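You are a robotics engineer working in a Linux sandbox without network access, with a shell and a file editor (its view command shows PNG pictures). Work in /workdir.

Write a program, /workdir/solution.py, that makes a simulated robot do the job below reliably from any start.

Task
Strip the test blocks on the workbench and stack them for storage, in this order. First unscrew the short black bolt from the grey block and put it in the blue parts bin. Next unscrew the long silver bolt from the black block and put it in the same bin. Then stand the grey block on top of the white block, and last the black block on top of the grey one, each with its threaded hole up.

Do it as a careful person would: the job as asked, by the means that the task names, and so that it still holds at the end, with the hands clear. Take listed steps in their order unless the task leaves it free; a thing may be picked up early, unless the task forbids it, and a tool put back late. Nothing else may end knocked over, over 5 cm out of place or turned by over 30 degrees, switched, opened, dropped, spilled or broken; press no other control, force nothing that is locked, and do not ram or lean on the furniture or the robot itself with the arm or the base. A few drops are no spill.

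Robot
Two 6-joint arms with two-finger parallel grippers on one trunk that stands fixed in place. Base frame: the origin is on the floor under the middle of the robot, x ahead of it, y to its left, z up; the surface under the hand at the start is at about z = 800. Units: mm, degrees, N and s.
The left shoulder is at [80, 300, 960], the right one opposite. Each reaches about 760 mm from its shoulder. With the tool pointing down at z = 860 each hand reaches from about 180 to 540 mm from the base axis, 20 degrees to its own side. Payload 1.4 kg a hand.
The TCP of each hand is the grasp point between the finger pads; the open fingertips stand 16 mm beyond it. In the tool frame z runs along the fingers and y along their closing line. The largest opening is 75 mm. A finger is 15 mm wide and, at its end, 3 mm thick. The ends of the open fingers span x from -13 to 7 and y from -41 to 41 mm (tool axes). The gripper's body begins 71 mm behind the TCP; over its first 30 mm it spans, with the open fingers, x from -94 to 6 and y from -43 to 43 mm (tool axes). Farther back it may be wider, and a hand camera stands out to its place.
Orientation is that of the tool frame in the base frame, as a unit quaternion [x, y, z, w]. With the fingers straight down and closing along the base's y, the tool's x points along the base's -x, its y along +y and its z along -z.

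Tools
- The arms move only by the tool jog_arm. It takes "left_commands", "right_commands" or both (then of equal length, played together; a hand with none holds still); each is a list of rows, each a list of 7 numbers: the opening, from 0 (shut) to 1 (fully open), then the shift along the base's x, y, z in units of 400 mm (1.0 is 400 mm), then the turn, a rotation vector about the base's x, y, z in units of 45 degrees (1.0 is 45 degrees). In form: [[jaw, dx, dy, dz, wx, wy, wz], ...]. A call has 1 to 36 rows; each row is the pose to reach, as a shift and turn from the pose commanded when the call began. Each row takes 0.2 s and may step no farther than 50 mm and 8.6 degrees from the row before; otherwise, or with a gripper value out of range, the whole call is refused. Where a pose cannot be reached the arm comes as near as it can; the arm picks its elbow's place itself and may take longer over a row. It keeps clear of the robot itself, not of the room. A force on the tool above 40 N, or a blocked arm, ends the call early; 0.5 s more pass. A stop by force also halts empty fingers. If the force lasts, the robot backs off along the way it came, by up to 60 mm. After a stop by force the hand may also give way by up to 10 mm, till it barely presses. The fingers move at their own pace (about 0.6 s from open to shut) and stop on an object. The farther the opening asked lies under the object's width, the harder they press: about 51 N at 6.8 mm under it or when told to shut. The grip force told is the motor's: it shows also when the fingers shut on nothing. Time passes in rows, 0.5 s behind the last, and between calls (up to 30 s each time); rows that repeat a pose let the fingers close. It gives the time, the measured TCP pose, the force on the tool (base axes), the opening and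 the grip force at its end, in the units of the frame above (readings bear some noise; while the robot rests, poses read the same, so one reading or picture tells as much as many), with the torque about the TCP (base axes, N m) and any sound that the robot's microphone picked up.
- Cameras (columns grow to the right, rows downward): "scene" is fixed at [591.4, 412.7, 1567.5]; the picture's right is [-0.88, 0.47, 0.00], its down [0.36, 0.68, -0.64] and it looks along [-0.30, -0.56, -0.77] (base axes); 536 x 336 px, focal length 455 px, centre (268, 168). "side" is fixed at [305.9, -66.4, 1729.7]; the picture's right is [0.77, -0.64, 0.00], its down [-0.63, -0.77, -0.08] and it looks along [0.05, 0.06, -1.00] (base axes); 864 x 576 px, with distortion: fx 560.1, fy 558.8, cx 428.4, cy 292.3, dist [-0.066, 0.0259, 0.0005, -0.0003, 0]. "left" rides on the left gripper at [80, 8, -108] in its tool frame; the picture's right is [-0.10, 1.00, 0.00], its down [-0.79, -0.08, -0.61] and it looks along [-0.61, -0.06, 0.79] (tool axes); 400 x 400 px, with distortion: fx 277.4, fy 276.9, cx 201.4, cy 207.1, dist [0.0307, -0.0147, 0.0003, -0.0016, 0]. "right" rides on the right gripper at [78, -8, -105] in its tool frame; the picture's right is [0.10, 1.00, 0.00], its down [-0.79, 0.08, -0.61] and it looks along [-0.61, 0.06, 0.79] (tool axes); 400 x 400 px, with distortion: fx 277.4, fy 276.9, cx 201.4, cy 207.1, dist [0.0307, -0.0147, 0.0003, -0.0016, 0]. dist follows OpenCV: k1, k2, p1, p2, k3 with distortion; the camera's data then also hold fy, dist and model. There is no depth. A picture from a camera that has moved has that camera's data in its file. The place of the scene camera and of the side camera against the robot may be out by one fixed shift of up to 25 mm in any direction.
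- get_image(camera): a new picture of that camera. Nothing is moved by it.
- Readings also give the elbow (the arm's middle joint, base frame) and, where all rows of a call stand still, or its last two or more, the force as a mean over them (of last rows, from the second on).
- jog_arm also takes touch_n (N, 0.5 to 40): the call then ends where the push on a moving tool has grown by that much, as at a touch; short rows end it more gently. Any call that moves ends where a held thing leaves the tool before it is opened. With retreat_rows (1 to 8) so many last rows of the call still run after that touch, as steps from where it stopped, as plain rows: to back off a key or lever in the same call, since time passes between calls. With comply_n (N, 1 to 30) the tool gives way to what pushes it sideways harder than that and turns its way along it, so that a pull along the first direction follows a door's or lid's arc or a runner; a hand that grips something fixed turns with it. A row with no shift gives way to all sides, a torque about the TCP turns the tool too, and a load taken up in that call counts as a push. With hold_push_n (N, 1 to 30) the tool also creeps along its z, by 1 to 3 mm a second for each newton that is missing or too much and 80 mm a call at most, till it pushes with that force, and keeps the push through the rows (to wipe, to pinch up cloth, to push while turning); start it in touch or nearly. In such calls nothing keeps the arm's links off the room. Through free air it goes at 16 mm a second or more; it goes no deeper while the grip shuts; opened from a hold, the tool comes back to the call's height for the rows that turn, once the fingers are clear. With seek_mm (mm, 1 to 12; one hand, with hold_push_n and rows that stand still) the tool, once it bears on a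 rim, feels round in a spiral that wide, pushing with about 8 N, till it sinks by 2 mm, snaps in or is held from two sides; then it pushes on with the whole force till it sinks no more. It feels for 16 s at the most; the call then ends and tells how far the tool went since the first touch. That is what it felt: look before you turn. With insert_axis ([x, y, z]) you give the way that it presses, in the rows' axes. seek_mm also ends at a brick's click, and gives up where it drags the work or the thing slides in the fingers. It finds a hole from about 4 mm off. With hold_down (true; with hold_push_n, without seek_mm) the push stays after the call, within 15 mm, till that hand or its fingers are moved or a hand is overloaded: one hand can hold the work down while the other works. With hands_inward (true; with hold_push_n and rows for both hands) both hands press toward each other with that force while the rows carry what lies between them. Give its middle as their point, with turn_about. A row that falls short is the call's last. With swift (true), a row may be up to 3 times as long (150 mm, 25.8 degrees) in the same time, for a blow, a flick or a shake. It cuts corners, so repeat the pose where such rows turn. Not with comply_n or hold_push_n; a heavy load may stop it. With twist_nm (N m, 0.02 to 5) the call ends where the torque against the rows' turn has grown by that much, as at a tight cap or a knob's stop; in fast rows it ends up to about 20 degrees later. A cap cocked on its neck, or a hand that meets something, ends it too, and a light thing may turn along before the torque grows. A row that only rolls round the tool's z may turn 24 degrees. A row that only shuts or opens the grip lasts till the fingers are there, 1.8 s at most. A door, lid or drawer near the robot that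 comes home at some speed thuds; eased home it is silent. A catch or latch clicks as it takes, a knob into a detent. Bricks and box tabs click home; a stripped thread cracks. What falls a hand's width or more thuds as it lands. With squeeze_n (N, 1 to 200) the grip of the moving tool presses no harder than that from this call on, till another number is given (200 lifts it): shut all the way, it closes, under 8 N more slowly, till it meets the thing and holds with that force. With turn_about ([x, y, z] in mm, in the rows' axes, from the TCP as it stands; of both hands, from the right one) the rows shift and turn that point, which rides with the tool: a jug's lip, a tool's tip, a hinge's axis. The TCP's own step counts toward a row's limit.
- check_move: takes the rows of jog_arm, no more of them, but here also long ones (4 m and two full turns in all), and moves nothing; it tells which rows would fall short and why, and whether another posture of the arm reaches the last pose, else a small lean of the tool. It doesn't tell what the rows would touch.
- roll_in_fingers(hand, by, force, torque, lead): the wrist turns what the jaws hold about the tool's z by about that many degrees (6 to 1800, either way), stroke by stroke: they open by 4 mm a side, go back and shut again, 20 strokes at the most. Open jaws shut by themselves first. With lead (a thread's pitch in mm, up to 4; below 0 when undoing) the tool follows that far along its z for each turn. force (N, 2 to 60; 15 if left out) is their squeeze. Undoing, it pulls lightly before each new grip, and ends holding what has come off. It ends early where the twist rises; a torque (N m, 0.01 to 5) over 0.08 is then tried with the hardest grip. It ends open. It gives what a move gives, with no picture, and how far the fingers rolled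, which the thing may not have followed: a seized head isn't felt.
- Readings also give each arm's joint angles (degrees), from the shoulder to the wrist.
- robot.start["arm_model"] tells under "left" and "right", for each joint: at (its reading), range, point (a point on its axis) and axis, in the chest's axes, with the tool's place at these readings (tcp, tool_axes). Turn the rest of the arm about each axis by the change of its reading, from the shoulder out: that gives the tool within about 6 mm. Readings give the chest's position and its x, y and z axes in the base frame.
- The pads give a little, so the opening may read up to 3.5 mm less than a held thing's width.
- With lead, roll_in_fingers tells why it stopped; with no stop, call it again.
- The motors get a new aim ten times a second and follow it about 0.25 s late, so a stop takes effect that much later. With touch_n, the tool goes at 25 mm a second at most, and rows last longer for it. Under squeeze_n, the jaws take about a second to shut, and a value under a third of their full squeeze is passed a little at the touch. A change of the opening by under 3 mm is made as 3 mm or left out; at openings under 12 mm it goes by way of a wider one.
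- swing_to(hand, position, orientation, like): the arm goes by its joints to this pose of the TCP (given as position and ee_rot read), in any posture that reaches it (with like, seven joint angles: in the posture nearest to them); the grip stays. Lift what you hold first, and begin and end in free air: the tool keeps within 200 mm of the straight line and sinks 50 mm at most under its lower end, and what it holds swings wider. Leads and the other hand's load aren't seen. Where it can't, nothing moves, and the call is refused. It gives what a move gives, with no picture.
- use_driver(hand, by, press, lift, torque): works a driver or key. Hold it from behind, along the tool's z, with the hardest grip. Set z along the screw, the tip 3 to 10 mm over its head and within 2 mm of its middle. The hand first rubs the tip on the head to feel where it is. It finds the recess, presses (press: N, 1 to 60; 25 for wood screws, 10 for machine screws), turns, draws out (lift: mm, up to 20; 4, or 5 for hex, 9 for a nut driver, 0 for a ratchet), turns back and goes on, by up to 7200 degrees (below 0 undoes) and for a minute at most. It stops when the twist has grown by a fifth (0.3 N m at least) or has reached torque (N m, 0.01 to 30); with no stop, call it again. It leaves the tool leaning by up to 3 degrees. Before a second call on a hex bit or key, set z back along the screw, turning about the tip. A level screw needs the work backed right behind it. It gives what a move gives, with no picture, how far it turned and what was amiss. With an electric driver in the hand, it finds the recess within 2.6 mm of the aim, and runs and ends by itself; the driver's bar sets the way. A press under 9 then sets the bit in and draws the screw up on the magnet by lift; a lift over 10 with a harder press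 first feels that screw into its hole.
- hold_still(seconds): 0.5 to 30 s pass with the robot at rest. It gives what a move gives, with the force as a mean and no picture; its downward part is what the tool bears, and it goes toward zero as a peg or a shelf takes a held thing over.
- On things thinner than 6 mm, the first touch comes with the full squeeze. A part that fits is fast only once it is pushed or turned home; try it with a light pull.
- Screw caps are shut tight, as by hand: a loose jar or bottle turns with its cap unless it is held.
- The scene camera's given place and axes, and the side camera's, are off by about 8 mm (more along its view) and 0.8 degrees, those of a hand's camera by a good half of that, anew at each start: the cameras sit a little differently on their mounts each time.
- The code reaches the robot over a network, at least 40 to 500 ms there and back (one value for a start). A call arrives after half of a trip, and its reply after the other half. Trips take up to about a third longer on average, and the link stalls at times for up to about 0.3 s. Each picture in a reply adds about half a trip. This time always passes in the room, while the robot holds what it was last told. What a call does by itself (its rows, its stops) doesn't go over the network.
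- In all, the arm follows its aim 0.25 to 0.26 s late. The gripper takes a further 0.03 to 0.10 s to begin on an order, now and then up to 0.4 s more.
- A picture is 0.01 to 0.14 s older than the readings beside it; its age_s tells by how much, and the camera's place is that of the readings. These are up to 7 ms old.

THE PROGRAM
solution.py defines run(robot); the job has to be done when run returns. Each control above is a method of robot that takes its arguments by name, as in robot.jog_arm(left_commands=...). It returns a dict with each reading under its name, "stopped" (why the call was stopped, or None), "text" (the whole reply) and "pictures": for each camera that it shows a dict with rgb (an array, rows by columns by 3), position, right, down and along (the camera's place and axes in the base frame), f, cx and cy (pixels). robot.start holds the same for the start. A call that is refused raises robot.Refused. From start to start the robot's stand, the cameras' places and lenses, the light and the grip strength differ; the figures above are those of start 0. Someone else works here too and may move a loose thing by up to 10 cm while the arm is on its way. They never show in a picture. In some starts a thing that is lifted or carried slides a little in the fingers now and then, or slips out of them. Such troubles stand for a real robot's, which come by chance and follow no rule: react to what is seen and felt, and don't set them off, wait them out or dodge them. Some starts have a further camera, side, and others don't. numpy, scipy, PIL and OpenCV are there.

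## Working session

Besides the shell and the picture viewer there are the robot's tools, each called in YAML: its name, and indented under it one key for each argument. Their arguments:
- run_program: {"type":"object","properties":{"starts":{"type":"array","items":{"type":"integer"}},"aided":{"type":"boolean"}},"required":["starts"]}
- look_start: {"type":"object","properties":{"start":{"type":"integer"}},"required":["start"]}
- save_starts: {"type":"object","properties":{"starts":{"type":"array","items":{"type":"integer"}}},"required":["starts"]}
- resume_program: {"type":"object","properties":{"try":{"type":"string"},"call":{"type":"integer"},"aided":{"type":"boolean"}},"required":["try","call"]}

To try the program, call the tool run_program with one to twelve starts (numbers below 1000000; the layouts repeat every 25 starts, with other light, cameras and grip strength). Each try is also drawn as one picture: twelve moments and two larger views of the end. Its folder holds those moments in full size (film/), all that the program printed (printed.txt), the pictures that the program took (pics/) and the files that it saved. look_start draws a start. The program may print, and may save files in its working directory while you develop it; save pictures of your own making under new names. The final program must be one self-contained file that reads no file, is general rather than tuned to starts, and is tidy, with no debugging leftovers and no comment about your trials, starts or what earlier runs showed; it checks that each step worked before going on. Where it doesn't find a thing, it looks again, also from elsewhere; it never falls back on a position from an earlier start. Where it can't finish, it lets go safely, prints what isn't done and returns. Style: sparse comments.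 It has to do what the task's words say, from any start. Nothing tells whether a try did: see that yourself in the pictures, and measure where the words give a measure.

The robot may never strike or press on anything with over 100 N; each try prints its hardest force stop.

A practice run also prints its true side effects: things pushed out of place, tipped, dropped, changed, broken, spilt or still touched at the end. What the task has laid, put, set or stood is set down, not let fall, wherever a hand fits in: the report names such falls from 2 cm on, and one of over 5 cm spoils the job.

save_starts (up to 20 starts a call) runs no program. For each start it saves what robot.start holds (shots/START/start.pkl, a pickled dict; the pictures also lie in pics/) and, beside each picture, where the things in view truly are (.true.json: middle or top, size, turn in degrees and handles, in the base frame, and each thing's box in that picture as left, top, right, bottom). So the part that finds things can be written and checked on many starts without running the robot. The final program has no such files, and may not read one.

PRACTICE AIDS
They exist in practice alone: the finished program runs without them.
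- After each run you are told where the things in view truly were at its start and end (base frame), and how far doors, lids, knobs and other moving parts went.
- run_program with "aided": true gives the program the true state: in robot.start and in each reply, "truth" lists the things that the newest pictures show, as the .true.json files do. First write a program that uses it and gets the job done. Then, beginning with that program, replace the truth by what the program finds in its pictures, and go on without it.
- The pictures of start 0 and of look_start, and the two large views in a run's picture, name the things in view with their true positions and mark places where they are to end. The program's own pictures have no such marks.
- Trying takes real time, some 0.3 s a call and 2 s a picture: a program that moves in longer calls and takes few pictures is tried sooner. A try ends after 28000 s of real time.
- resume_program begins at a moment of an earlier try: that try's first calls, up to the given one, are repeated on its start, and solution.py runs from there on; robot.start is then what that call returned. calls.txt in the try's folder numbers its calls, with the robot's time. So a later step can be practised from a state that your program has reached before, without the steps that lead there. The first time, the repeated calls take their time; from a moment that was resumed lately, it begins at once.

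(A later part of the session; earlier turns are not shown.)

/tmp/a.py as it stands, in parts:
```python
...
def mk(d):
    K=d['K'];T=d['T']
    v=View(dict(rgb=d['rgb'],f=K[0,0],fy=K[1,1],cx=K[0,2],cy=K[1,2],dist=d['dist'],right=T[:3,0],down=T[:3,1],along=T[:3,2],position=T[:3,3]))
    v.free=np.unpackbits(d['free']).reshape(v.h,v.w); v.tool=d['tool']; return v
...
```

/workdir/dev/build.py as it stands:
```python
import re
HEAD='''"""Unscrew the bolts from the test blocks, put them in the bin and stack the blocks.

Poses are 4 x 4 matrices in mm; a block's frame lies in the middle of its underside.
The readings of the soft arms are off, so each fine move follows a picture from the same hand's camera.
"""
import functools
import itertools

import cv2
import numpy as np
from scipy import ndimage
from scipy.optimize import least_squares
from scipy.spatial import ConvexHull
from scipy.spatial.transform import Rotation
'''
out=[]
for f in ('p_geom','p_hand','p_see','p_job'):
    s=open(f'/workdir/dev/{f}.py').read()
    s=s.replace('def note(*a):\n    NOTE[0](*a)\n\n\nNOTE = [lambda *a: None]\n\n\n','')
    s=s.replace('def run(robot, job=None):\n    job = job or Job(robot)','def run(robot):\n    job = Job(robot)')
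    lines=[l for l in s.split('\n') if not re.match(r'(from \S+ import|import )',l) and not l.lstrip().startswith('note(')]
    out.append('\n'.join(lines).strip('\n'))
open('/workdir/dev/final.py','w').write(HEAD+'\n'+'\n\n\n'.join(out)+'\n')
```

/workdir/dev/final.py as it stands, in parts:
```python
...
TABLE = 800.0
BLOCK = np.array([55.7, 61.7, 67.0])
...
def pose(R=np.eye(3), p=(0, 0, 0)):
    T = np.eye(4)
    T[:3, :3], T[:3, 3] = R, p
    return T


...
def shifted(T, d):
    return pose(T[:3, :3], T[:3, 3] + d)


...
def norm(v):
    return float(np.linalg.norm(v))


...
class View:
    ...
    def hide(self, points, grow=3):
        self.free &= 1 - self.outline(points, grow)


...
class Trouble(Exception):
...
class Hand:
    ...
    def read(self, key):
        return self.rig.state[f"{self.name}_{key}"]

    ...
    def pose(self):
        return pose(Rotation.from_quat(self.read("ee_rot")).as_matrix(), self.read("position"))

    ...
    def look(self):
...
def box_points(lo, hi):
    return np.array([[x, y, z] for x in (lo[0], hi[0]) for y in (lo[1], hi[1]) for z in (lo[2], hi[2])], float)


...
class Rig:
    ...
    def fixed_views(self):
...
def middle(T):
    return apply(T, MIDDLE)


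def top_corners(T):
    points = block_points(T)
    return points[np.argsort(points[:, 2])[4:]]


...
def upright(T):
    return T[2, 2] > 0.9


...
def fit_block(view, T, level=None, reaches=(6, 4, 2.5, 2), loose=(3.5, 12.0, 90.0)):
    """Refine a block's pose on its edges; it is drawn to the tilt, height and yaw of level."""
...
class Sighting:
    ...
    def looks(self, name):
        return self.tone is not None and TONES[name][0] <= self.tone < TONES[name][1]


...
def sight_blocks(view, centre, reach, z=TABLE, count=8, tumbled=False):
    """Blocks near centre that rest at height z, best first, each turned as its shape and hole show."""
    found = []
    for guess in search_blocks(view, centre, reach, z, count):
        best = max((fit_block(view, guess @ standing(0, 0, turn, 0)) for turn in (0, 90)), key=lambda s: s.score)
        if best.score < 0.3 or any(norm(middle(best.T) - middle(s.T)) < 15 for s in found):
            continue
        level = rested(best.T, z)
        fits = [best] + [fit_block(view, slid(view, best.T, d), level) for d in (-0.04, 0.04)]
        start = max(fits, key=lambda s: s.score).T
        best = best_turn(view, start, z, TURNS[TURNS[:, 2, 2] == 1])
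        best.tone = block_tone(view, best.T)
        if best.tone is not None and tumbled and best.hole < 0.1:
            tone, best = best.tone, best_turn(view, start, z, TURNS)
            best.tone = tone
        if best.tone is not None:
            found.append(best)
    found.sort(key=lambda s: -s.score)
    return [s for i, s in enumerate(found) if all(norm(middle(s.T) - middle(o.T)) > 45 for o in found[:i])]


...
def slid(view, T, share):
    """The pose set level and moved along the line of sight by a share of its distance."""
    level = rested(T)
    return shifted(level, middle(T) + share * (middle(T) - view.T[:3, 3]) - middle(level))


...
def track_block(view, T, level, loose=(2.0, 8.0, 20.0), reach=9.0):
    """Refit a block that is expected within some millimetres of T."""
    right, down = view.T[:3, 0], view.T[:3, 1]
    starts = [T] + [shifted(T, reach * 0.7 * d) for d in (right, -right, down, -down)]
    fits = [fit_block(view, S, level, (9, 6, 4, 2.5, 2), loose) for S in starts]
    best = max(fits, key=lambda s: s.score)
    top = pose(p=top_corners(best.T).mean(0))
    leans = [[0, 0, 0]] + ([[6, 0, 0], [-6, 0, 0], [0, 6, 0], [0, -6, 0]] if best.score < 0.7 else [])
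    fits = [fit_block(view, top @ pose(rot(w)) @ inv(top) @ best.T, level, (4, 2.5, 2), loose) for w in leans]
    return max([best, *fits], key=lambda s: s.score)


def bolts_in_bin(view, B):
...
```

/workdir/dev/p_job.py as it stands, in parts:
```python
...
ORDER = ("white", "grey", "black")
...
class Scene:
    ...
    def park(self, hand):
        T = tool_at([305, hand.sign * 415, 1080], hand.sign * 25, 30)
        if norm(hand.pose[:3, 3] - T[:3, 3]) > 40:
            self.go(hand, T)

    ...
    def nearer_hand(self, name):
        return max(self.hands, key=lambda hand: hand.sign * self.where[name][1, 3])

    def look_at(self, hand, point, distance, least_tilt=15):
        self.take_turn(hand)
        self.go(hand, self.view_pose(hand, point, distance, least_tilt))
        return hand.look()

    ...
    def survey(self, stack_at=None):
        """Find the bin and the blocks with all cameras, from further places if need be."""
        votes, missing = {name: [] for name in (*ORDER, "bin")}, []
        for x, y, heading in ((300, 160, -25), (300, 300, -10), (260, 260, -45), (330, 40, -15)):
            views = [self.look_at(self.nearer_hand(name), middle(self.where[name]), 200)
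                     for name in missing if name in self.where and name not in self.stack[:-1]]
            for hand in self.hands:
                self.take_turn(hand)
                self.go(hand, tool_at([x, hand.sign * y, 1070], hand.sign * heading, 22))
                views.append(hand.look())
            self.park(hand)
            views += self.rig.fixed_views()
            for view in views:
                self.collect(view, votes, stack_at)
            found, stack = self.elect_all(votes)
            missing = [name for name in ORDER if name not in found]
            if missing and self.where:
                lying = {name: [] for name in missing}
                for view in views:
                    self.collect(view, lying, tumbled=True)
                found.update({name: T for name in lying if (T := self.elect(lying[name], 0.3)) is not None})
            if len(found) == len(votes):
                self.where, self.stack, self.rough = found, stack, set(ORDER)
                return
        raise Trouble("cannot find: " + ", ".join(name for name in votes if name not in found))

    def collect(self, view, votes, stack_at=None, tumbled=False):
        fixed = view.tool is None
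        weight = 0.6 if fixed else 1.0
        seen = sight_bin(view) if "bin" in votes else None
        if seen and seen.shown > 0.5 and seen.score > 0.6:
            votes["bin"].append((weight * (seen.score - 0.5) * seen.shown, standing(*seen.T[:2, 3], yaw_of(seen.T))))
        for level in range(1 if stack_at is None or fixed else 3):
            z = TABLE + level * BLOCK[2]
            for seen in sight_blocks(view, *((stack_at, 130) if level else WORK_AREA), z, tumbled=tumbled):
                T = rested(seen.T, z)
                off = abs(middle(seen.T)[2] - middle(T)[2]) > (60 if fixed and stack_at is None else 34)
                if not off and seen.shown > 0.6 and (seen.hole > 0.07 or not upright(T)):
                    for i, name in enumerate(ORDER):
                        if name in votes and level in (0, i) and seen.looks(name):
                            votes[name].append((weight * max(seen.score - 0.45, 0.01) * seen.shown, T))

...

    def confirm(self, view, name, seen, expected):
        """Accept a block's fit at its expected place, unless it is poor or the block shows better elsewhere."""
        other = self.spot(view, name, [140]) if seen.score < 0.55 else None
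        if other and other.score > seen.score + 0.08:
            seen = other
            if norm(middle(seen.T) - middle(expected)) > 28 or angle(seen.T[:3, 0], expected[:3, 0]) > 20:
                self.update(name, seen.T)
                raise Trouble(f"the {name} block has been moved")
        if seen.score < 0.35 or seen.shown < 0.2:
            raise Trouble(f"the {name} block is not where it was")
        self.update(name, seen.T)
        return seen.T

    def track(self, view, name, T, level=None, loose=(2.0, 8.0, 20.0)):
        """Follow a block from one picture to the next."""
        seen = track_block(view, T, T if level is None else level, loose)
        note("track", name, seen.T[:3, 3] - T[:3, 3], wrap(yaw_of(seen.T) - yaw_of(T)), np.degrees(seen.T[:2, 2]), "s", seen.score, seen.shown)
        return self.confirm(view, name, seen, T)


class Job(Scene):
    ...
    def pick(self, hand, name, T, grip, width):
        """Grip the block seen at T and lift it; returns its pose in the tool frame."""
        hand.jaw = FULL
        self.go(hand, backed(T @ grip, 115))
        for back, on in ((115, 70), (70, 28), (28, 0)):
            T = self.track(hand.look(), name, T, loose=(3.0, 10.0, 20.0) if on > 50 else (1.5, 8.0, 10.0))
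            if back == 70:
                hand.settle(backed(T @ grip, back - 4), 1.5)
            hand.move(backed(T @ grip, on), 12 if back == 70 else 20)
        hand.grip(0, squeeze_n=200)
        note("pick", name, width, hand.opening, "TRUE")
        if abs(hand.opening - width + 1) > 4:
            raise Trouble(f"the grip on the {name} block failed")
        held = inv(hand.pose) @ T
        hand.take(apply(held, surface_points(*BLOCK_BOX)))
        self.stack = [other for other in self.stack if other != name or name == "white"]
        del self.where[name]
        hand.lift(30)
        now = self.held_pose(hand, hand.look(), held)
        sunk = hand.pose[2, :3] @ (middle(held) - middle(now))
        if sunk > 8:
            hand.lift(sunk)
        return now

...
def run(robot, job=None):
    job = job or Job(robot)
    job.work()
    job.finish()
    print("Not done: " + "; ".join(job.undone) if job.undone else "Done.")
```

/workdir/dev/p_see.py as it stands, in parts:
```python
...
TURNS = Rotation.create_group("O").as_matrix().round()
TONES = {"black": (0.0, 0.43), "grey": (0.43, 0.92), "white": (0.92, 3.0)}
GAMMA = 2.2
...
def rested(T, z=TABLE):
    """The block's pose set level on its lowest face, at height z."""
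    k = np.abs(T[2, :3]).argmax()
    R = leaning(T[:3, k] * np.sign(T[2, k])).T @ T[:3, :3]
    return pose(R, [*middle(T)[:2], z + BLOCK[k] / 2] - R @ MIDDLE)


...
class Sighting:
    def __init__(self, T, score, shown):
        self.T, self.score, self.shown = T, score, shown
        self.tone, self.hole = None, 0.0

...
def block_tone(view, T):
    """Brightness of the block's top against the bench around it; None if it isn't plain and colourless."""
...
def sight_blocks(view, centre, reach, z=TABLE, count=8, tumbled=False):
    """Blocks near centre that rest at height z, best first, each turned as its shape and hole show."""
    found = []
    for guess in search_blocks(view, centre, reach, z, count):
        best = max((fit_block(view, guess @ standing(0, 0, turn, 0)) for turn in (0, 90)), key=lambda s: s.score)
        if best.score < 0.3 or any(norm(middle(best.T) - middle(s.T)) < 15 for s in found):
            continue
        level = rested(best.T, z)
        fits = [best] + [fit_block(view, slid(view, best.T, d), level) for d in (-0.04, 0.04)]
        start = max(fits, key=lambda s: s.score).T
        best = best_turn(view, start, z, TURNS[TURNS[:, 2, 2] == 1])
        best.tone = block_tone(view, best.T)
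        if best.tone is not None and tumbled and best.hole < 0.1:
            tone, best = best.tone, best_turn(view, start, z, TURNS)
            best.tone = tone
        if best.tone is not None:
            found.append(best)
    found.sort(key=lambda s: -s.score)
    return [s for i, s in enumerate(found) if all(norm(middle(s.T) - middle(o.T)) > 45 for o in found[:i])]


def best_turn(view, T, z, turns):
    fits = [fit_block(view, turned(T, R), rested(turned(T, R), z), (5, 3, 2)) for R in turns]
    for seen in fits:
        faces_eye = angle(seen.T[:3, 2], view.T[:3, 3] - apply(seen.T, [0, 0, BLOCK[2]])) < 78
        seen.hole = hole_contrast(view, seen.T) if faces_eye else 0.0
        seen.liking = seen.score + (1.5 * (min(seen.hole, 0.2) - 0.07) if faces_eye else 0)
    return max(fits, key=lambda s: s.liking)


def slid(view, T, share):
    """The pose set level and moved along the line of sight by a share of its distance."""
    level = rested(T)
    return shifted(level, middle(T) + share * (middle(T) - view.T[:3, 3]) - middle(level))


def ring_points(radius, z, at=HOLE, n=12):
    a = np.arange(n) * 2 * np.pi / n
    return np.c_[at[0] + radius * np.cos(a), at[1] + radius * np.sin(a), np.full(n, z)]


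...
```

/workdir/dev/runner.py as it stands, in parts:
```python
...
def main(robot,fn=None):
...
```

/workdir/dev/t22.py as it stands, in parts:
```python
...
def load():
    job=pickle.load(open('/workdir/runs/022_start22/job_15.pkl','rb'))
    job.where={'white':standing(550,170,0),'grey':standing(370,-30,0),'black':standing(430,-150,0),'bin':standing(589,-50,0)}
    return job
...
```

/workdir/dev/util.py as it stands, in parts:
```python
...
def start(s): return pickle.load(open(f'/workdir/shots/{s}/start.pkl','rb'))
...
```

```bash
cd /workdir/dev; cp p_see.py p_see_v1.py; python - <<'E'
def edit(f,*pairs):
    s=open(f).read()
    for a,b in pairs:
        assert s.count(a)==1,(a,s.count(a))
        s=s.replace(a,b)
    open(f,'w').write(s)
edit('p_see.py',
('''        fits = [best] + [fit_block(view, slid(view, best.T, d), level) for d in (-0.04, 0.04)]
''','''        shares = (-0.04, 0.04) if best.score > 0.85 else (-0.12, -0.08, -0.04, 0.04, 0.08, 0.12)
        fits = [best] + [fit_block(view, slid(view, best.T, d), level) for d in shares]
'''),
('''    best = max(fits, key=lambda s: s.score)
    top = pose(p=top_corners(best.T).mean(0))
''','''    best = max(fits, key=lambda s: s.score)
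    ray = middle(best.T) - view.T[:3, 3]
    shares = (-0.08, -0.04, 0.04, 0.08) if best.score < 0.8 else ()
    fits = [fit_block(view, shifted(best.T, d * ray), level, (9, 6, 4, 2.5, 2), loose) for d in shares]
    best = max([best, *fits], key=lambda s: s.score)
    top = pose(p=top_corners(best.T).mean(0))
'''))
edit('p_job.py',
('''    def track(self, view, name, T, level=None, loose=(2.0, 8.0, 20.0)):
''','''    def track(self, view, name, T, level=None, loose=(2.0, 8.0, 20.0), least=0.35):
'''),
('return self.confirm(view, name, seen, T)','return self.confirm(view, name, seen, T, least)'),
('def confirm(self, view, name, seen, expected):','def confirm(self, view, name, seen, expected, least=0.35):'),
('if seen.score < 0.35 or seen.shown < 0.2:','if seen.score < least or seen.shown < 0.2:'),
('''            T = self.track(hand.look(), name, T, loose=(3.0, 10.0, 20.0) if on > 50 else (1.5, 8.0, 10.0))
''','''            T = self.track(hand.look(), name, T, T, (3.0, 10.0, 20.0) if on > 50 else (1.5, 8.0, 10.0), 0.55)
'''),
('if abs(hand.opening - width + 1) > 4:','if not -4.5 < hand.opening - width < 1.2:'),
('''        votes, missing = {name: [] for name in (*ORDER, "bin")}, []
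        for x, y, heading in ((300, 160, -25), (300, 300, -10), (260, 260, -45), (330, 40, -15)):
            views = [self.look_at(self.nearer_hand(name), middle(self.where[name]), 200)
                     for name in missing if name in self.where and name not in self.stack[:-1]]
''','''        votes, missing = {name: [] for name in (*ORDER, "bin")}, []
        for i, (x, y, heading) in enumerate(((300, 160, -25), (300, 300, -10), (260, 260, -45), (330, 40, -15))):
            views = []
'''),
('''            self.park(hand)
            views += self.rig.fixed_views()
''','''            for name in ORDER if self.where else ():
                on_top = name == self.stack[-1] and (stack_at is not None or "white" in missing)
                if on_top or name in missing and name not in self.stack:
                    hand = self.nearer_hand(name)
                    views.append(self.look_at(hand, middle(self.where[name]), 200 + 15 * i, 15 + 8 * i))
            self.park(hand)
            views += self.rig.fixed_views()
'''),
('''        for level in range(1 if stack_at is None or fixed else 3):
''','''        if fixed and stack_at is not None:  # too far off to tell a block's level
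            view.hide([*stack_at, TABLE] + box_points([-40, -40, BLOCK[2]], [40, 40, 3 * BLOCK[2]]))
        for level in range(1 if stack_at is None or fixed else 3):
'''),
('''                if not off and seen.shown > 0.6 and (seen.hole > 0.07 or not upright(T)):
''','''                off |= level > 0 and norm(middle(T)[:2] - stack_at) > 130
                if not off and seen.shown > 0.6 and (seen.hole > 0.07 or not upright(T)):
'''),
)
E
sed -i 's/off |= level > 0 and/off = off or level > 0 and/' p_job.py; python build.py; awk 'length>120' final.py
cat > /tmp/h.py <<'E'
exec(open('/tmp/a.py').read().split("V=pickle")[0])
exec("def mk"+open('/tmp/a.py').read().split("def mk")[1].split("v=mk(V[35])")[0])
import p_see,p_see_v1,glob,re,time
from multiprocessing import Pool
cv2.setNumThreads(1)
def one(run):
    V=pickle.load(open(run+'/views.pkl','rb')); out=[]; done=set()
    for l in open(run+'/notes.txt'):
        m=re.search(r' v(\d+)\] spot (\w+) 35 \[([^\]]*)\]',l)
        if not m or (m[1],m[2]) in done: continue
        done.add((m[1],m[2])); p=np.array(m[3].split(),float); z=TABLE+67*round((p[2]-TABLE)/67); r=[]
        for M in (p_see_v1,p_see):
            v=mk(V[int(m[1])]); t=time.process_time()
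            S=[s for s in M.sight_blocks(v,p,35,z,5) if s.looks(m[2])]
            r+=[S[0].score,S[0].T[2,3]-z,S[0].hole,time.process_time()-t] if S else [0,0,0,0]
        out.append((run[-9:],int(m[1]),m[2],*r))
    return out
if __name__=='__main__':
    with Pool(8) as p: R=sum(p.map(one,sorted(glob.glob('/workdir/runs/02[24]_*')+glob.glob('/workdir/runs/03[01]_*'))),[])
    A=np.array([r[3:] for r in R]); print(len(A),(A.mean(0)*100).round())
    for r in R:
        if abs(r[3]-r[7])>0.08 or abs(r[4]-r[8])>12: print(*r[:3],'%.2f z%.0f h%.2f -> %.2f z%.0f h%.2f'%(*r[3:6],*r[7:10]))
E
OMP_NUM_THREADS=1 python /tmp/h.py | head -40
```

```text
296 [ 80. -27.  39.  46.  80. -17.  39.  59.]
2_start22 75 grey 0.67 z-7 h0.25 -> 0.88 z-9 h0.25
2_start23 10 white 0.49 z-24 h0.05 -> 0.74 z-16 h0.29
2_start27 10 white 0.57 z10 h0.05 -> 0.49 z2 h0.11
4_start33 36 black 0.74 z-3 h0.78 -> 0.82 z-3 h0.80
4_start39 10 white 0.48 z-4 h0.06 -> 0.61 z17 h0.22
art107012 89 black 0.62 z-1 h0.06 -> 0.90 z19 h0.58
art107012 90 black 0.51 z0 h0.06 -> 0.57 z-15 h0.03
art151001 35 white 0.44 z-14 h0.06 -> 0.64 z2 h0.24
art213008 36 black 0.71 z-4 h0.81 -> 0.83 z-3 h0.83
art213008 83 black 0.66 z2 h0.52 -> 0.84 z-0 h0.79
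art107012 10 black 0.82 z17 h0.68 -> 0.61 z10 h0.34
```

```bash
cd /workdir/dev; python - <<'E'
s=open('p_see.py').read()
a=s.index("        level = rested(best.T, z)\n"); b=s.index("        best.tone = block_tone(view, best.T)")
s=s[:a]+'''        start = best_depth(view, best, z, (-0.04, 0.04)).T
        best = best_turn(view, start, z, UPRIGHT_TURNS)
        if 0.4 < best.score < 0.85:
            deeper = best_depth(view, best, z, (-0.15, -0.1, -0.05, 0.05, 0.1), (9, 6, 4, 2.5, 2))
            best = max(best, best_turn(view, deeper.T, z, UPRIGHT_TURNS), key=lambda s: s.liking)
'''+s[b:]
s=s.replace('''def best_turn(view, T, z, turns):''','''def best_depth(view, seen, z, shares, reaches=(6, 4, 2.5, 2)):
    """Refit the block from level poses moved along the line of sight by shares of its distance."""
    level, ray = rested(seen.T, z), middle(seen.T) - view.T[:3, 3]
    starts = [shifted(level, middle(seen.T) + share * ray - middle(level)) for share in shares]
    return max([seen] + [fit_block(view, T, level, reaches) for T in starts], key=lambda s: s.score)


def best_turn(view, T, z, turns):''')
a=s.index("def slid("); b=s.index("def ring_points")
s=s[:a]+s[b:]
s=s.replace('TONES = {','UPRIGHT_TURNS = TURNS[TURNS[:, 2, 2] == 1]\nTONES = {')
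s=s.replace("self.tone, self.hole = None, 0.0","self.tone, self.hole, self.liking = None, 0.0, score")
open('p_see.py','w').write(s)
E
python build.py; OMP_NUM_THREADS=1 python /tmp/h.py | head -40
```

```text
296 [ 80. -27.  39.  46.  81. -19.  40.  65.]
2_start16 114 black 0.55 z-2 h0.68 -> 0.72 z-13 h0.74
2_start27 10 white 0.57 z10 h0.05 -> 0.69 z13 h0.17
4_start30 85 black 0.62 z1 h0.64 -> 0.87 z-8 h0.80
4_start32 82 grey 0.56 z7 h0.18 -> 0.86 z-3 h0.26
art107012 89 black 0.62 z-1 h0.06 -> 0.90 z19 h0.58
art107012 90 black 0.51 z0 h0.06 -> 0.89 z19 h0.62
art151001 35 white 0.44 z-14 h0.06 -> 0.64 z2 h0.24
art213008 36 black 0.71 z-4 h0.81 -> 0.85 z-3 h0.84
art213008 83 black 0.66 z2 h0.52 -> 0.84 z-0 h0.79
```

```bash
cd /workdir; cat > solution.py <<'E'
import sys; sys.path.insert(0,'/workdir/dev'); import runner
from p_job import *
def test(robot,job):
    job.upset=True
    run_(robot,job)
run_=run
def run(robot): runner.main(robot,test)
E
```

```text
(no output)
```

resume_program:
  try: "030_start107012"
  call: 420
  aided: true

```text
start 107012: the program ran to its end; ended at 1027 s after 61 calls; force stops 0; side effects: none; picture: runs/032_start107012/film.png
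truly, at the start (base frame, mm): test block middle [430.0, 0.0, 834.0], turned -90.0 degrees; short bolt middle [422.0, -18.0, 870.0], turned -90.0 degrees; parts bin middle [589.0, -100.0, 838.0], turned -90.0 degrees; test block middle [430.0, -200.0, 834.0], turned -90.0 degrees; long bolt middle [422.0, -218.0, 880.0], turned -90.0 degrees; test block middle [550.0, 120.0, 834.0], turned -90.0 degrees
truly, at the end (base frame, mm): test block middle [557.0, 119.0, 901.0], turned -1.0 degrees; short bolt middle [591.0, -110.0, 808.0], turned 101.0 degrees; parts bin middle [590.0, -100.0, 838.0], turned -90.0 degrees; test block middle [557.0, 116.0, 968.0], turned -92.0 degrees; long bolt middle [572.0, -105.0, 807.0], turned 108.0 degrees; test block middle [550.0, 120.0, 834.0], turned -90.0 degrees
truly, parts that move: vise release button slides from 0 (shut) to 6 (open) mm: -0 at the start, -0 to -0 on the way, -0 at the end; vise jaw slides from 0 (shut) to 97 (open) mm: 61.6 at the start, 61.6 to 61.6 on the way, 61.6 at the end
Done.
```

```bash
cd /workdir; grep -v "TRUTH\|\] go\|CHECK" runs/032_start107012/notes.txt | cut -c1-160 | head -26
```

```text
[420 903s v-1] resumed /workdir/runs/030_start107012/job_420.pkl 903.10 902.70
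[431 921s v2] elect
[431 921s v2] elect 0.09[552 107 867]y91 0.08[625 165 800]y134 0.02[714 165 800]y131 0.01[565 -11 867]y28 0.33[572 108 867]y88
[431 921s v2] elect 0.41[ 441 -218  800]y-37 0.48[ 446 -218  800]y-29 0.31[ 424 -210  800]y-34 0.30[ 424 -212  800]y-34
[431 921s v2] elect 0.29[ 596 -119  800]y-1 0.38[ 589 -109  800]y4 0.29[ 597 -101  800]y-1 0.24[ 575 -107  800]y-0 0.20[ 573 -105  800]y-0
[433 956s v3] spot grey 35 [574.7 109.  878. ] 87.93 [-8.5 -0.5] s 0.80 1.00 0.71 0.29
[435 960s v4] spot black 35 [ 440.2 -226.4  818.3] -35.43 [-4.   3.1] s 0.90 1.00 0.16 0.63
[435 960s v4] stack plan 40.00 left 45.00 61.70 -2.13
[437 964s v5] track black [-6.9  4.8  4.4] 0.80 [-2.5  1.9] s 0.97 1.00
[441 968s v6] track black [ 2.   2.5 -2.7] 0.21 [-2.4  1.9] s 0.94 1.00
[448 976s v7] track black [-1.3  1.3 -2.2] -0.43 [-1.4  1.3] s 0.90 1.00
[453 982s v7] pick black 61.70 61.80 test[435,-201,834]y-124t0
[458 988s v8] held [1.5 0.4 0.6] [-0.6 -0.5 -0.1] s 0.88 0.68 test[435,-202,856]y-124t1
[460 995s v9] held [0.  0.1 0.1] [-0.4  0.1 -0.2] s 0.88 0.68 test[509,25,893]y-91t0
[463 998s v10] held [-0.  -0.   0.2] [ 0.   0.3 -0. ] s 0.88 0.68 test[517,29,990]y-92t7
[465 1001s v11] held [0.  0.1 0.1] [-0.6  0.1 -0.2] s 0.84 0.68 test[557,119,901]y-1t4 test[524,114,1002]y-91t6 test[550,120,834]y-90t0
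[465 1001s v11] track grey [-5.6  5.   7.5] 0.55 [-8.5 -0.6] s 0.68 0.38
[468 1004s v12] held [-0.2 -0.  -0.2] [-0.  -0.6  0. ] s 0.81 0.68 test[557,119,901]y-1t4 test[552,118,984]y-92t7 test[550,120,834]y-90t0
[468 1004s v12] track grey [-1.4  1.3 -1.9] 0.11 [-7.7 -0.7] s 0.61 0.30
[480 1022s v13] spot black 35 [573.  109.4 935.7] -1.81 [ 1.5 -2.9] s 0.60 1.00 0.22 0.21
[480 1022s v13] stacked 
[481 1027s v13] real time 89.92
```

```bash
cd /workdir; cat > dev/inject.py <<'E'
import sys; sys.path.insert(0,'/workdir/dev'); import runner
import p_job
from p_job import *
def test(robot,job):
    job=Job(robot); rng=np.random.default_rng(int(robot.start['pictures']['left']['rgb'].sum())); look=Hand.look; n=[0,0]
    def mylook(self):
        v=look(self); late=len(job.binned)==2
        if job.where and not job.upset and n[late]<(4 if late else 2) and rng.random()<(0.16 if late else 0.04):
            n[late]+=1; raise Trouble('X')
        return v
    Hand.look=mylook
    p_job.print=lambda s: None if s.endswith(': X') else print(s)
    p_job.run(robot,job); print(n)
def run(robot): runner.main(robot,test)
E
cp dev/inject.py solution.py
```

```text
(no output)
```

run_program:
  starts: [400,401,402,404,405,406,407,408,410,412]
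  aided: true

```text
start 400: the program ran to its end; ended at 1176 s after 619 calls; force stops 0; side effects: none; picture: runs/033_start400/film.png
truly, at the start (base frame, mm): test block middle [380.0, 0.0, 834.0], turned -90.0 degrees; short bolt middle [372.0, -18.0, 870.0], turned -90.0 degrees; parts bin middle [539.0, -100.0, 838.0], turned -90.0 degrees; test block middle [380.0, -200.0, 834.0], turned -90.0 degrees; long bolt middle [372.0, -218.0, 880.0], turned -90.0 degrees; test block middle [500.0, 120.0, 834.0], turned -90.0 degrees; dowel pin middle [522.0, -679.0, 831.0], turned -90.0 degrees; dowel pin middle [522.0, -707.0, 831.0], turned -90.0 degrees
truly, at the end (base frame, mm): test block middle [423.0, 141.0, 901.0], turned 179.0 degrees; short bolt middle [552.0, -101.0, 808.0], turned 105.0 degrees; parts bin middle [541.0, -100.0, 838.0], turned -90.0 degrees; test block middle [419.0, 143.0, 967.0], turned 0.0 degrees; long bolt middle [550.0, -92.0, 807.0], turned -82.0 degrees; test block middle [415.0, 144.0, 834.0], turned -91.0 degrees; dowel pin middle [522.0, -679.0, 831.0], turned -90.0 degrees; dowel pin middle [522.0, -707.0, 831.0], turned -90.0 degrees
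truly, parts that move: vise release button slides from 0 (shut) to 6 (open) mm: -0 at the start, -0 to -0 on the way, -0 at the end; vise handle turns from 0 (shut) to 360 (open) degrees: 0 at the start, 0 to 0 on the way, 0 at the end; vise jaw slides from 0 (shut) to 97 (open) mm: 61.6 at the start, 61.6 to 61.6 on the way, 61.6 at the end
Done.
[2, 4]

start 401: the program ran to its end; ended at 1132 s after 572 calls; force stops 0; side effects: none; picture: runs/033_start401/film.png
truly, at the start (base frame, mm): test block middle [430.0, 0.0, 834.0], turned -90.0 degrees; short bolt middle [422.0, -18.0, 870.0], turned -90.0 degrees; parts bin middle [589.0, -100.0, 838.0], turned -90.0 degrees; test block middle [430.0, -200.0, 834.0], turned -90.0 degrees; long bolt middle [422.0, -218.0, 880.0], turned -90.0 degrees; test block middle [550.0, 120.0, 834.0], turned -90.0 degrees; dowel pin middle [572.0, -679.0, 831.0], turned -90.0 degrees; dowel pin middle [572.0, -707.0, 831.0], turned -90.0 degrees
truly, at the end (base frame, mm): test block middle [553.0, 120.0, 901.0], turned 0.0 degrees; short bolt middle [589.0, -95.0, 808.0], turned -104.0 degrees; parts bin middle [592.0, -100.0, 838.0], turned -90.0 degrees; test block middle [552.0, 116.0, 967.0], turned -92.0 degrees; long bolt middle [597.0, -105.0, 807.0], turned 92.0 degrees; test block middle [550.0, 120.0, 834.0], turned -90.0 degrees; dowel pin middle [572.0, -679.0, 831.0], turned -90.0 degrees
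truly, parts that move: vise release button slides from 0 (shut) to 6 (open) mm: -0 at the start, -0 to -0 on the way, -0 at the end; vise handle turns from 0 (shut) to 360 (open) degrees: 0 at the start, 0 to 0 on the way, 0 at the end; vise jaw slides from 0 (shut) to 97 (open) mm: 61.6 at the start, 61.6 to 61.6 on the way, 61.6 at the end
Done.
[2, 4]

start 402: the program ran to its end; ended at 1014 s after 498 calls; force stops 0; side effects: none; picture: runs/033_start402/film.png
truly, at the start (base frame, mm): test block middle [430.0, 50.0, 834.0], turned -90.0 degrees; short bolt middle [422.0, 32.0, 870.0], turned -90.0 degrees; parts bin middle [589.0, -50.0, 838.0], turned -90.0 degrees; test block middle [430.0, -150.0, 834.0], turned -90.0 degrees; long bolt middle [422.0, -168.0, 880.0], turned -90.0 degrees; test block middle [550.0, 170.0, 834.0], turned -90.0 degrees
truly, at the end (base frame, mm): test block middle [550.0, 171.0, 900.0], turned 0.0 degrees; short bolt middle [578.0, -57.0, 808.0], turned 89.0 degrees; parts bin middle [590.0, -50.0, 838.0], turned -90.0 degrees; test block middle [547.0, 169.0, 967.0], turned -93.0 degrees; long bolt middle [584.0, -19.0, 807.0], turned 69.0 degrees; test block middle [550.0, 170.0, 834.0], turned -90.0 degrees; dowel pin middle [572.0, -629.0, 831.0], turned -90.0 degrees; dowel pin middle [572.0, -657.0, 831.0], turned -90.0 degrees
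truly, parts that move: vise release button slides from 0 (shut) to 6 (open) mm: -0 at the start, -0 to -0 on the way, -0 at the end; vise handle turns from 0 (shut) to 360 (open) degrees: 0 at the start, 0 to 0 on the way, 0 at the end; vise jaw slides from 0 (shut) to 97 (open) mm: 61.6 at the start, 61.6 to 61.6 on the way, 61.6 at the end
Done.
[1, 4]

start 404: the program ran to its end; ended at 1183 s after 586 calls; force stops 0; side effects: none; picture: runs/033_start404/film.png
truly, at the start (base frame, mm): test block middle [430.0, 0.0, 834.0], turned -90.0 degrees; short bolt middle [422.0, -18.0, 870.0], turned -90.0 degrees; parts bin middle [589.0, -100.0, 838.0], turned -90.0 degrees; test block middle [430.0, -200.0, 834.0], turned -90.0 degrees; long bolt middle [422.0, -218.0, 880.0], turned -90.0 degrees; test block middle [550.0, 120.0, 834.0], turned -90.0 degrees
truly, at the end (base frame, mm): test block middle [551.0, 121.0, 901.0], turned 1.0 degrees; short bolt middle [603.0, -101.0, 808.0], turned 178.0 degrees; parts bin middle [591.0, -99.0, 838.0], turned -90.0 degrees; test block middle [551.0, 118.0, 967.0], turned -93.0 degrees; long bolt middle [563.0, -100.0, 808.0], turned 137.0 degrees; test block middle [550.0, 120.0, 834.0], turned -90.0 degrees
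truly, parts that move: vise release button slides from 0 (shut) to 6 (open) mm: -0 at the start, -0 to -0 on the way, -0 at the end; vise handle turns from 0 (shut) to 360 (open) degrees: 0 at the start, 0 to 0 on the way, 0 at the end; vise jaw slides from 0 (shut) to 97 (open) mm: 61.6 at the start, 61.6 to 61.6 on the way, 61.6 at the end
Done.
[2, 4]

start 405: the program ran to its end; ended at 1096 s after 540 calls; force stops 0; side effects: none; picture: runs/033_start405/film.png
truly, at the start (base frame, mm): test block middle [430.0, 50.0, 834.0], turned -90.0 degrees; short bolt middle [422.0, 32.0, 870.0], turned -90.0 degrees; parts bin middle [589.0, -50.0, 838.0], turned -90.0 degrees; test block middle [430.0, -150.0, 834.0], turned -90.0 degrees; long bolt middle [422.0, -168.0, 880.0], turned -90.0 degrees; test block middle [550.0, 170.0, 834.0], turned -90.0 degrees
truly, at the end (base frame, mm): test block middle [551.0, 171.0, 901.0], turned 0.0 degrees; short bolt middle [572.0, -48.0, 808.0], turned -159.0 degrees; parts bin middle [590.0, -50.0, 838.0], turned -90.0 degrees; test block middle [544.0, 169.0, 967.0], turned -1.0 degrees; long bolt middle [564.0, -88.0, 807.0], turned 85.0 degrees; test block middle [550.0, 170.0, 834.0], turned -90.0 degrees; dowel pin middle [572.0, -629.0, 831.0], turned -90.0 degrees; dowel pin middle [572.0, -657.0, 831.0], turned -90.0 degrees
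truly, parts that move: vise release button slides from 0 (shut) to 6 (open) mm: -0 at the start, -0 to -0 on the way, -0 at the end; vise handle turns from 0 (shut) to 360 (open) degrees: 0 at the start, 0 to 0 on the way, 0 at the end; vise jaw slides from 0 (shut) to 97 (open) mm: 61.6 at the start, 61.6 to 61.6 on the way, 61.6 at the end
Done.
[2, 2]

start 406: the program ran to its end; ended at 1157 s after 514 calls; force stops 0; side effects: none; picture: runs/033_start406/film.png
truly, at the start (base frame, mm): test block middle [380.0, 0.0, 834.0], turned -90.0 degrees; short bolt middle [372.0, -18.0, 870.0], turned -90.0 degrees; parts bin middle [539.0, -100.0, 838.0], turned -90.0 degrees; test block middle [380.0, -200.0, 834.0], turned -90.0 degrees; long bolt middle [372.0, -218.0, 880.0], turned -90.0 degrees; test block middle [500.0, 120.0, 834.0], turned -90.0 degrees
truly, at the end (base frame, mm): test block middle [501.0, 120.0, 901.0], turned 1.0 degrees; short bolt middle [528.0, -95.0, 808.0], turned 10.0 degrees; parts bin middle [541.0, -100.0, 838.0], turned -90.0 degrees; test block middle [500.0, 117.0, 967.0], turned 2.0 degrees; long bolt middle [518.0, -117.0, 807.0], turned 91.0 degrees; test block middle [500.0, 120.0, 834.0], turned -90.0 degrees; dowel pin middle [522.0, -679.0, 831.0], turned -90.0 degrees; dowel pin middle [522.0, -707.0, 831.0], turned -90.0 degrees
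truly, parts that move: vise release button slides from 0 (shut) to 6 (open) mm: -0 at the start, -0 to -0 on the way, -0 at the end; vise handle turns from 0 (shut) to 360 (open) degrees: 0 at the start, 0 to 0 on the way, 0 at the end; vise jaw slides from 0 (shut) to 97 (open) mm: 61.6 at the start, 61.6 to 61.6 on the way, 61.6 at the end
Done.
[2, 4]

start 407: the program ran to its end; ended at 1298 s after 617 calls; force stops 0; side effects: none; picture: runs/033_start407/film.png
truly, at the start (base frame, mm): test block middle [430.0, 0.0, 834.0], turned -90.0 degrees; short bolt middle [422.0, -18.0, 870.0], turned -90.0 degrees; parts bin middle [589.0, -100.0, 838.0], turned -90.0 degrees; test block middle [430.0, -200.0, 834.0], turned -90.0 degrees; long bolt middle [422.0, -218.0, 880.0], turned -90.0 degrees; test block middle [550.0, 120.0, 834.0], turned -90.0 degrees; dowel pin middle [572.0, -679.0, 831.0], turned -90.0 degrees; dowel pin middle [572.0, -707.0, 831.0], turned -90.0 degrees
truly, at the end (base frame, mm): test block middle [550.0, 120.0, 900.0], turned 91.0 degrees; short bolt middle [600.0, -111.0, 808.0], turned -167.0 degrees; parts bin middle [589.0, -100.0, 838.0], turned -90.0 degrees; test block middle [548.0, 119.0, 967.0], turned 2.0 degrees; long bolt middle [605.0, -71.0, 808.0], turned -117.0 degrees; test block middle [550.0, 120.0, 834.0], turned -90.0 degrees; dowel pin middle [572.0, -679.0, 831.0], turned -90.0 degrees
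truly, parts that move: vise release button slides from 0 (shut) to 6 (open) mm: -0 at the start, -0 to -0 on the way, -0 at the end; vise handle turns from 0 (shut) to 360 (open) degrees: 0 at the start, 0 to 0 on the way, 0 at the end; vise jaw slides from 0 (shut) to 97 (open) mm: 61.6 at the start, 61.6 to 61.6 on the way, 61.6 at the end
Trouble while stacking the grey block: the grey block has been moved
Done.
[2, 4]

start 408: the program ran to its end; ended at 926 s after 506 calls; force stops 0; side effects: none; picture: runs/033_start408/film.png
truly, at the start (base frame, mm): test block middle [430.0, 50.0, 834.0], turned -90.0 degrees; short bolt middle [422.0, 32.0, 870.0], turned -90.0 degrees; parts bin middle [589.0, -50.0, 838.0], turned -90.0 degrees; test block middle [430.0, -150.0, 834.0], turned -90.0 degrees; long bolt middle [422.0, -168.0, 880.0], turned -90.0 degrees; test block middle [550.0, 170.0, 834.0], turned -90.0 degrees; dowel pin middle [572.0, -629.0, 831.0], turned -90.0 degrees; dowel pin middle [572.0, -685.0, 831.0], turned -90.0 degrees; pin rack middle [572.0, -685.0, 811.0], turned -90.0 degrees
truly, at the end (base frame, mm): test block middle [553.0, 169.0, 901.0], turned 89.0 degrees; short bolt middle [595.0, -60.0, 808.0], turned -88.0 degrees; parts bin middle [590.0, -50.0, 838.0], turned -90.0 degrees; test block middle [551.0, 170.0, 967.0], turned -89.0 degrees; long bolt middle [603.0, -27.0, 807.0], turned 58.0 degrees; test block middle [550.0, 170.0, 834.0], turned -90.0 degrees; dowel pin middle [572.0, -629.0, 831.0], turned -90.0 degrees; dowel pin middle [572.0, -657.0, 831.0], turned -90.0 degrees
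truly, parts that move: vise release button slides from 0 (shut) to 6 (open) mm: -0 at the start, -0 to -0 on the way, -0 at the end; vise handle turns from 0 (shut) to 360 (open) degrees: 0 at the start, 0 to 0 on the way, 0 at the end; vise jaw slides from 0 (shut) to 97 (open) mm: 61.6 at the start, 61.6 to 61.6 on the way, 61.6 at the end
Done.
[1, 2]

start 410: the program ran to its end; ended at 1133 s after 594 calls; force stops 0; side effects: none; picture: runs/033_start410/film.png
truly, at the start (base frame, mm): test block middle [430.0, 0.0, 834.0], turned -90.0 degrees; short bolt middle [422.0, -18.0, 870.0], turned -90.0 degrees; parts bin middle [589.0, -100.0, 838.0], turned -90.0 degrees; test block middle [430.0, -200.0, 834.0], turned -90.0 degrees; long bolt middle [422.0, -218.0, 880.0], turned -90.0 degrees; test block middle [550.0, 120.0, 834.0], turned -90.0 degrees
truly, at the end (base frame, mm): test block middle [550.0, 121.0, 900.0], turned 93.0 degrees; short bolt middle [598.0, -100.0, 808.0], turned -85.0 degrees; parts bin middle [590.0, -100.0, 838.0], turned -90.0 degrees; test block middle [553.0, 120.0, 967.0], turned 4.0 degrees; long bolt middle [558.0, -98.0, 809.0], turned -84.0 degrees; test block middle [550.0, 120.0, 834.0], turned -90.0 degrees
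truly, parts that move: vise release button slides from 0 (shut) to 6 (open) mm: -0 at the start, -0 to -0 on the way, -0 at the end; vise jaw slides from 0 (shut) to 97 (open) mm: 61.6 at the start, 61.6 to 61.6 on the way, 61.6 at the end; vise handle turns from 0 (shut) to 360 (open) degrees: 0 at the start, 0 to 0 on the way, 0 at the end
Done.
[1, 4]

start 412: the program ran to its end; ended at 1066 s after 532 calls; force stops 0; side effects: none; picture: runs/033_start412/film.png
truly, at the start (base frame, mm): test block middle [430.0, 0.0, 834.0], turned -90.0 degrees; short bolt middle [422.0, -18.0, 870.0], turned -90.0 degrees; parts bin middle [589.0, -100.0, 838.0], turned -90.0 degrees; test block middle [430.0, -200.0, 834.0], turned -90.0 degrees; long bolt middle [422.0, -218.0, 880.0], turned -90.0 degrees; test block middle [550.0, 120.0, 834.0], turned -90.0 degrees; dowel pin middle [572.0, -679.0, 831.0], turned -90.0 degrees; dowel pin middle [572.0, -707.0, 831.0], turned -90.0 degrees
truly, at the end (base frame, mm): test block middle [551.0, 120.0, 901.0], turned 0.0 degrees; short bolt middle [589.0, -112.0, 808.0], turned 101.0 degrees; parts bin middle [590.0, -100.0, 838.0], turned -90.0 degrees; test block middle [551.0, 117.0, 967.0], turned -94.0 degrees; long bolt middle [566.0, -102.0, 807.0], turned -90.0 degrees; test block middle [550.0, 120.0, 834.0], turned -90.0 degrees
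truly, parts that move: vise release button slides from 0 (shut) to 6 (open) mm: -0 at the start, -0 to -0 on the way, -0 at the end; vise handle turns from 0 (shut) to 360 (open) degrees: 0 at the start, 0 to 0 on the way, 0 at the end; vise jaw slides from 0 (shut) to 97 (open) mm: 61.6 at the start, 61.6 to 61.6 on the way, 61.6 at the end
Done.
[2, 4]
```

```bash
cd /workdir; f=runs/033_start400/notes.txt; grep -n "TRUTH.*test\[4[01]..\?,14\|TRUTH.*test\[4[0-9][0-9],1[0-9][0-9],83" $f | head -3 | cut -c1-140; n=$(grep -n "TRUTH.*test\[4[0-9][0-9],1[0-9][0-9],83" $f | head -1 | cut -d: -f1); sed -n "$((n-7)),$((n+7))p" $f | cut -c1-150; grep -c "\] shift" $f; grep "\] shift" $f | cut -c1-100
```

```text
264:[479 990s v104] TRUTH test[426,141,834]y-91t0
304:[554 1103s v120] TRUTH test[402,148,913]y179t1
333:[603 1157s v131] TRUTH test[414,142,988]y-2t6
[474 980s v102] spot grey 35 [462.7  35.9 794.9] 178.35 [-1.  -1.8] s 0.86 1.00 0.69 0.21
[474 980s v102] go left [429.7  56.2 990.4] spare 72.16 2
[476 984s v103] spot grey 35 [466.   34.  800.8] 178.73 [-1.7 -1.8] s 0.81 1.00 0.72 0.25
[476 984s v103] spot white 35 [511.6 118.9 803.7] -0.99 [-2.6 -1.3] s 0.89 1.00 1.16 0.23
[476 984s v103] stack plan 49.40 left 25.00 55.70 -90.96
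[476 984s v103] go left [462.7  83.4 951.9] spare 33.69 2
[478 988s v104] track grey [-2.1 -1.7 -2.1] -0.28 [-1.9 -1.3] s 0.86 1.00
[479 990s v104] TRUTH test[426,141,834]y-91t0
[482 992s v105] track grey [-3.2 -4.6 -0. ] -0.24 [-1.4 -1.2] s 0.92 1.00
[490 998s v106] track grey [-0.8 -2.   1.7] -0.06 [-1.5 -0.3] s 0.90 1.00
[495 1004s v106] pick grey 55.70 55.70 test[455,35,834]y89t0
[498 1007s v106] TRUTH test[456,35,862]y89t1
[499 1007s v107] held [-0.3 -2.2 -1. ] [0.2 0.7 0.5] s 0.85 0.65 test[456,35,862]y89t1
[499 1007s v107] go left [452.5  27.1 874. ] spare 0.06 4
[501 1012s v108] TROUBLE X test[451,29,873]y179t4
0
```

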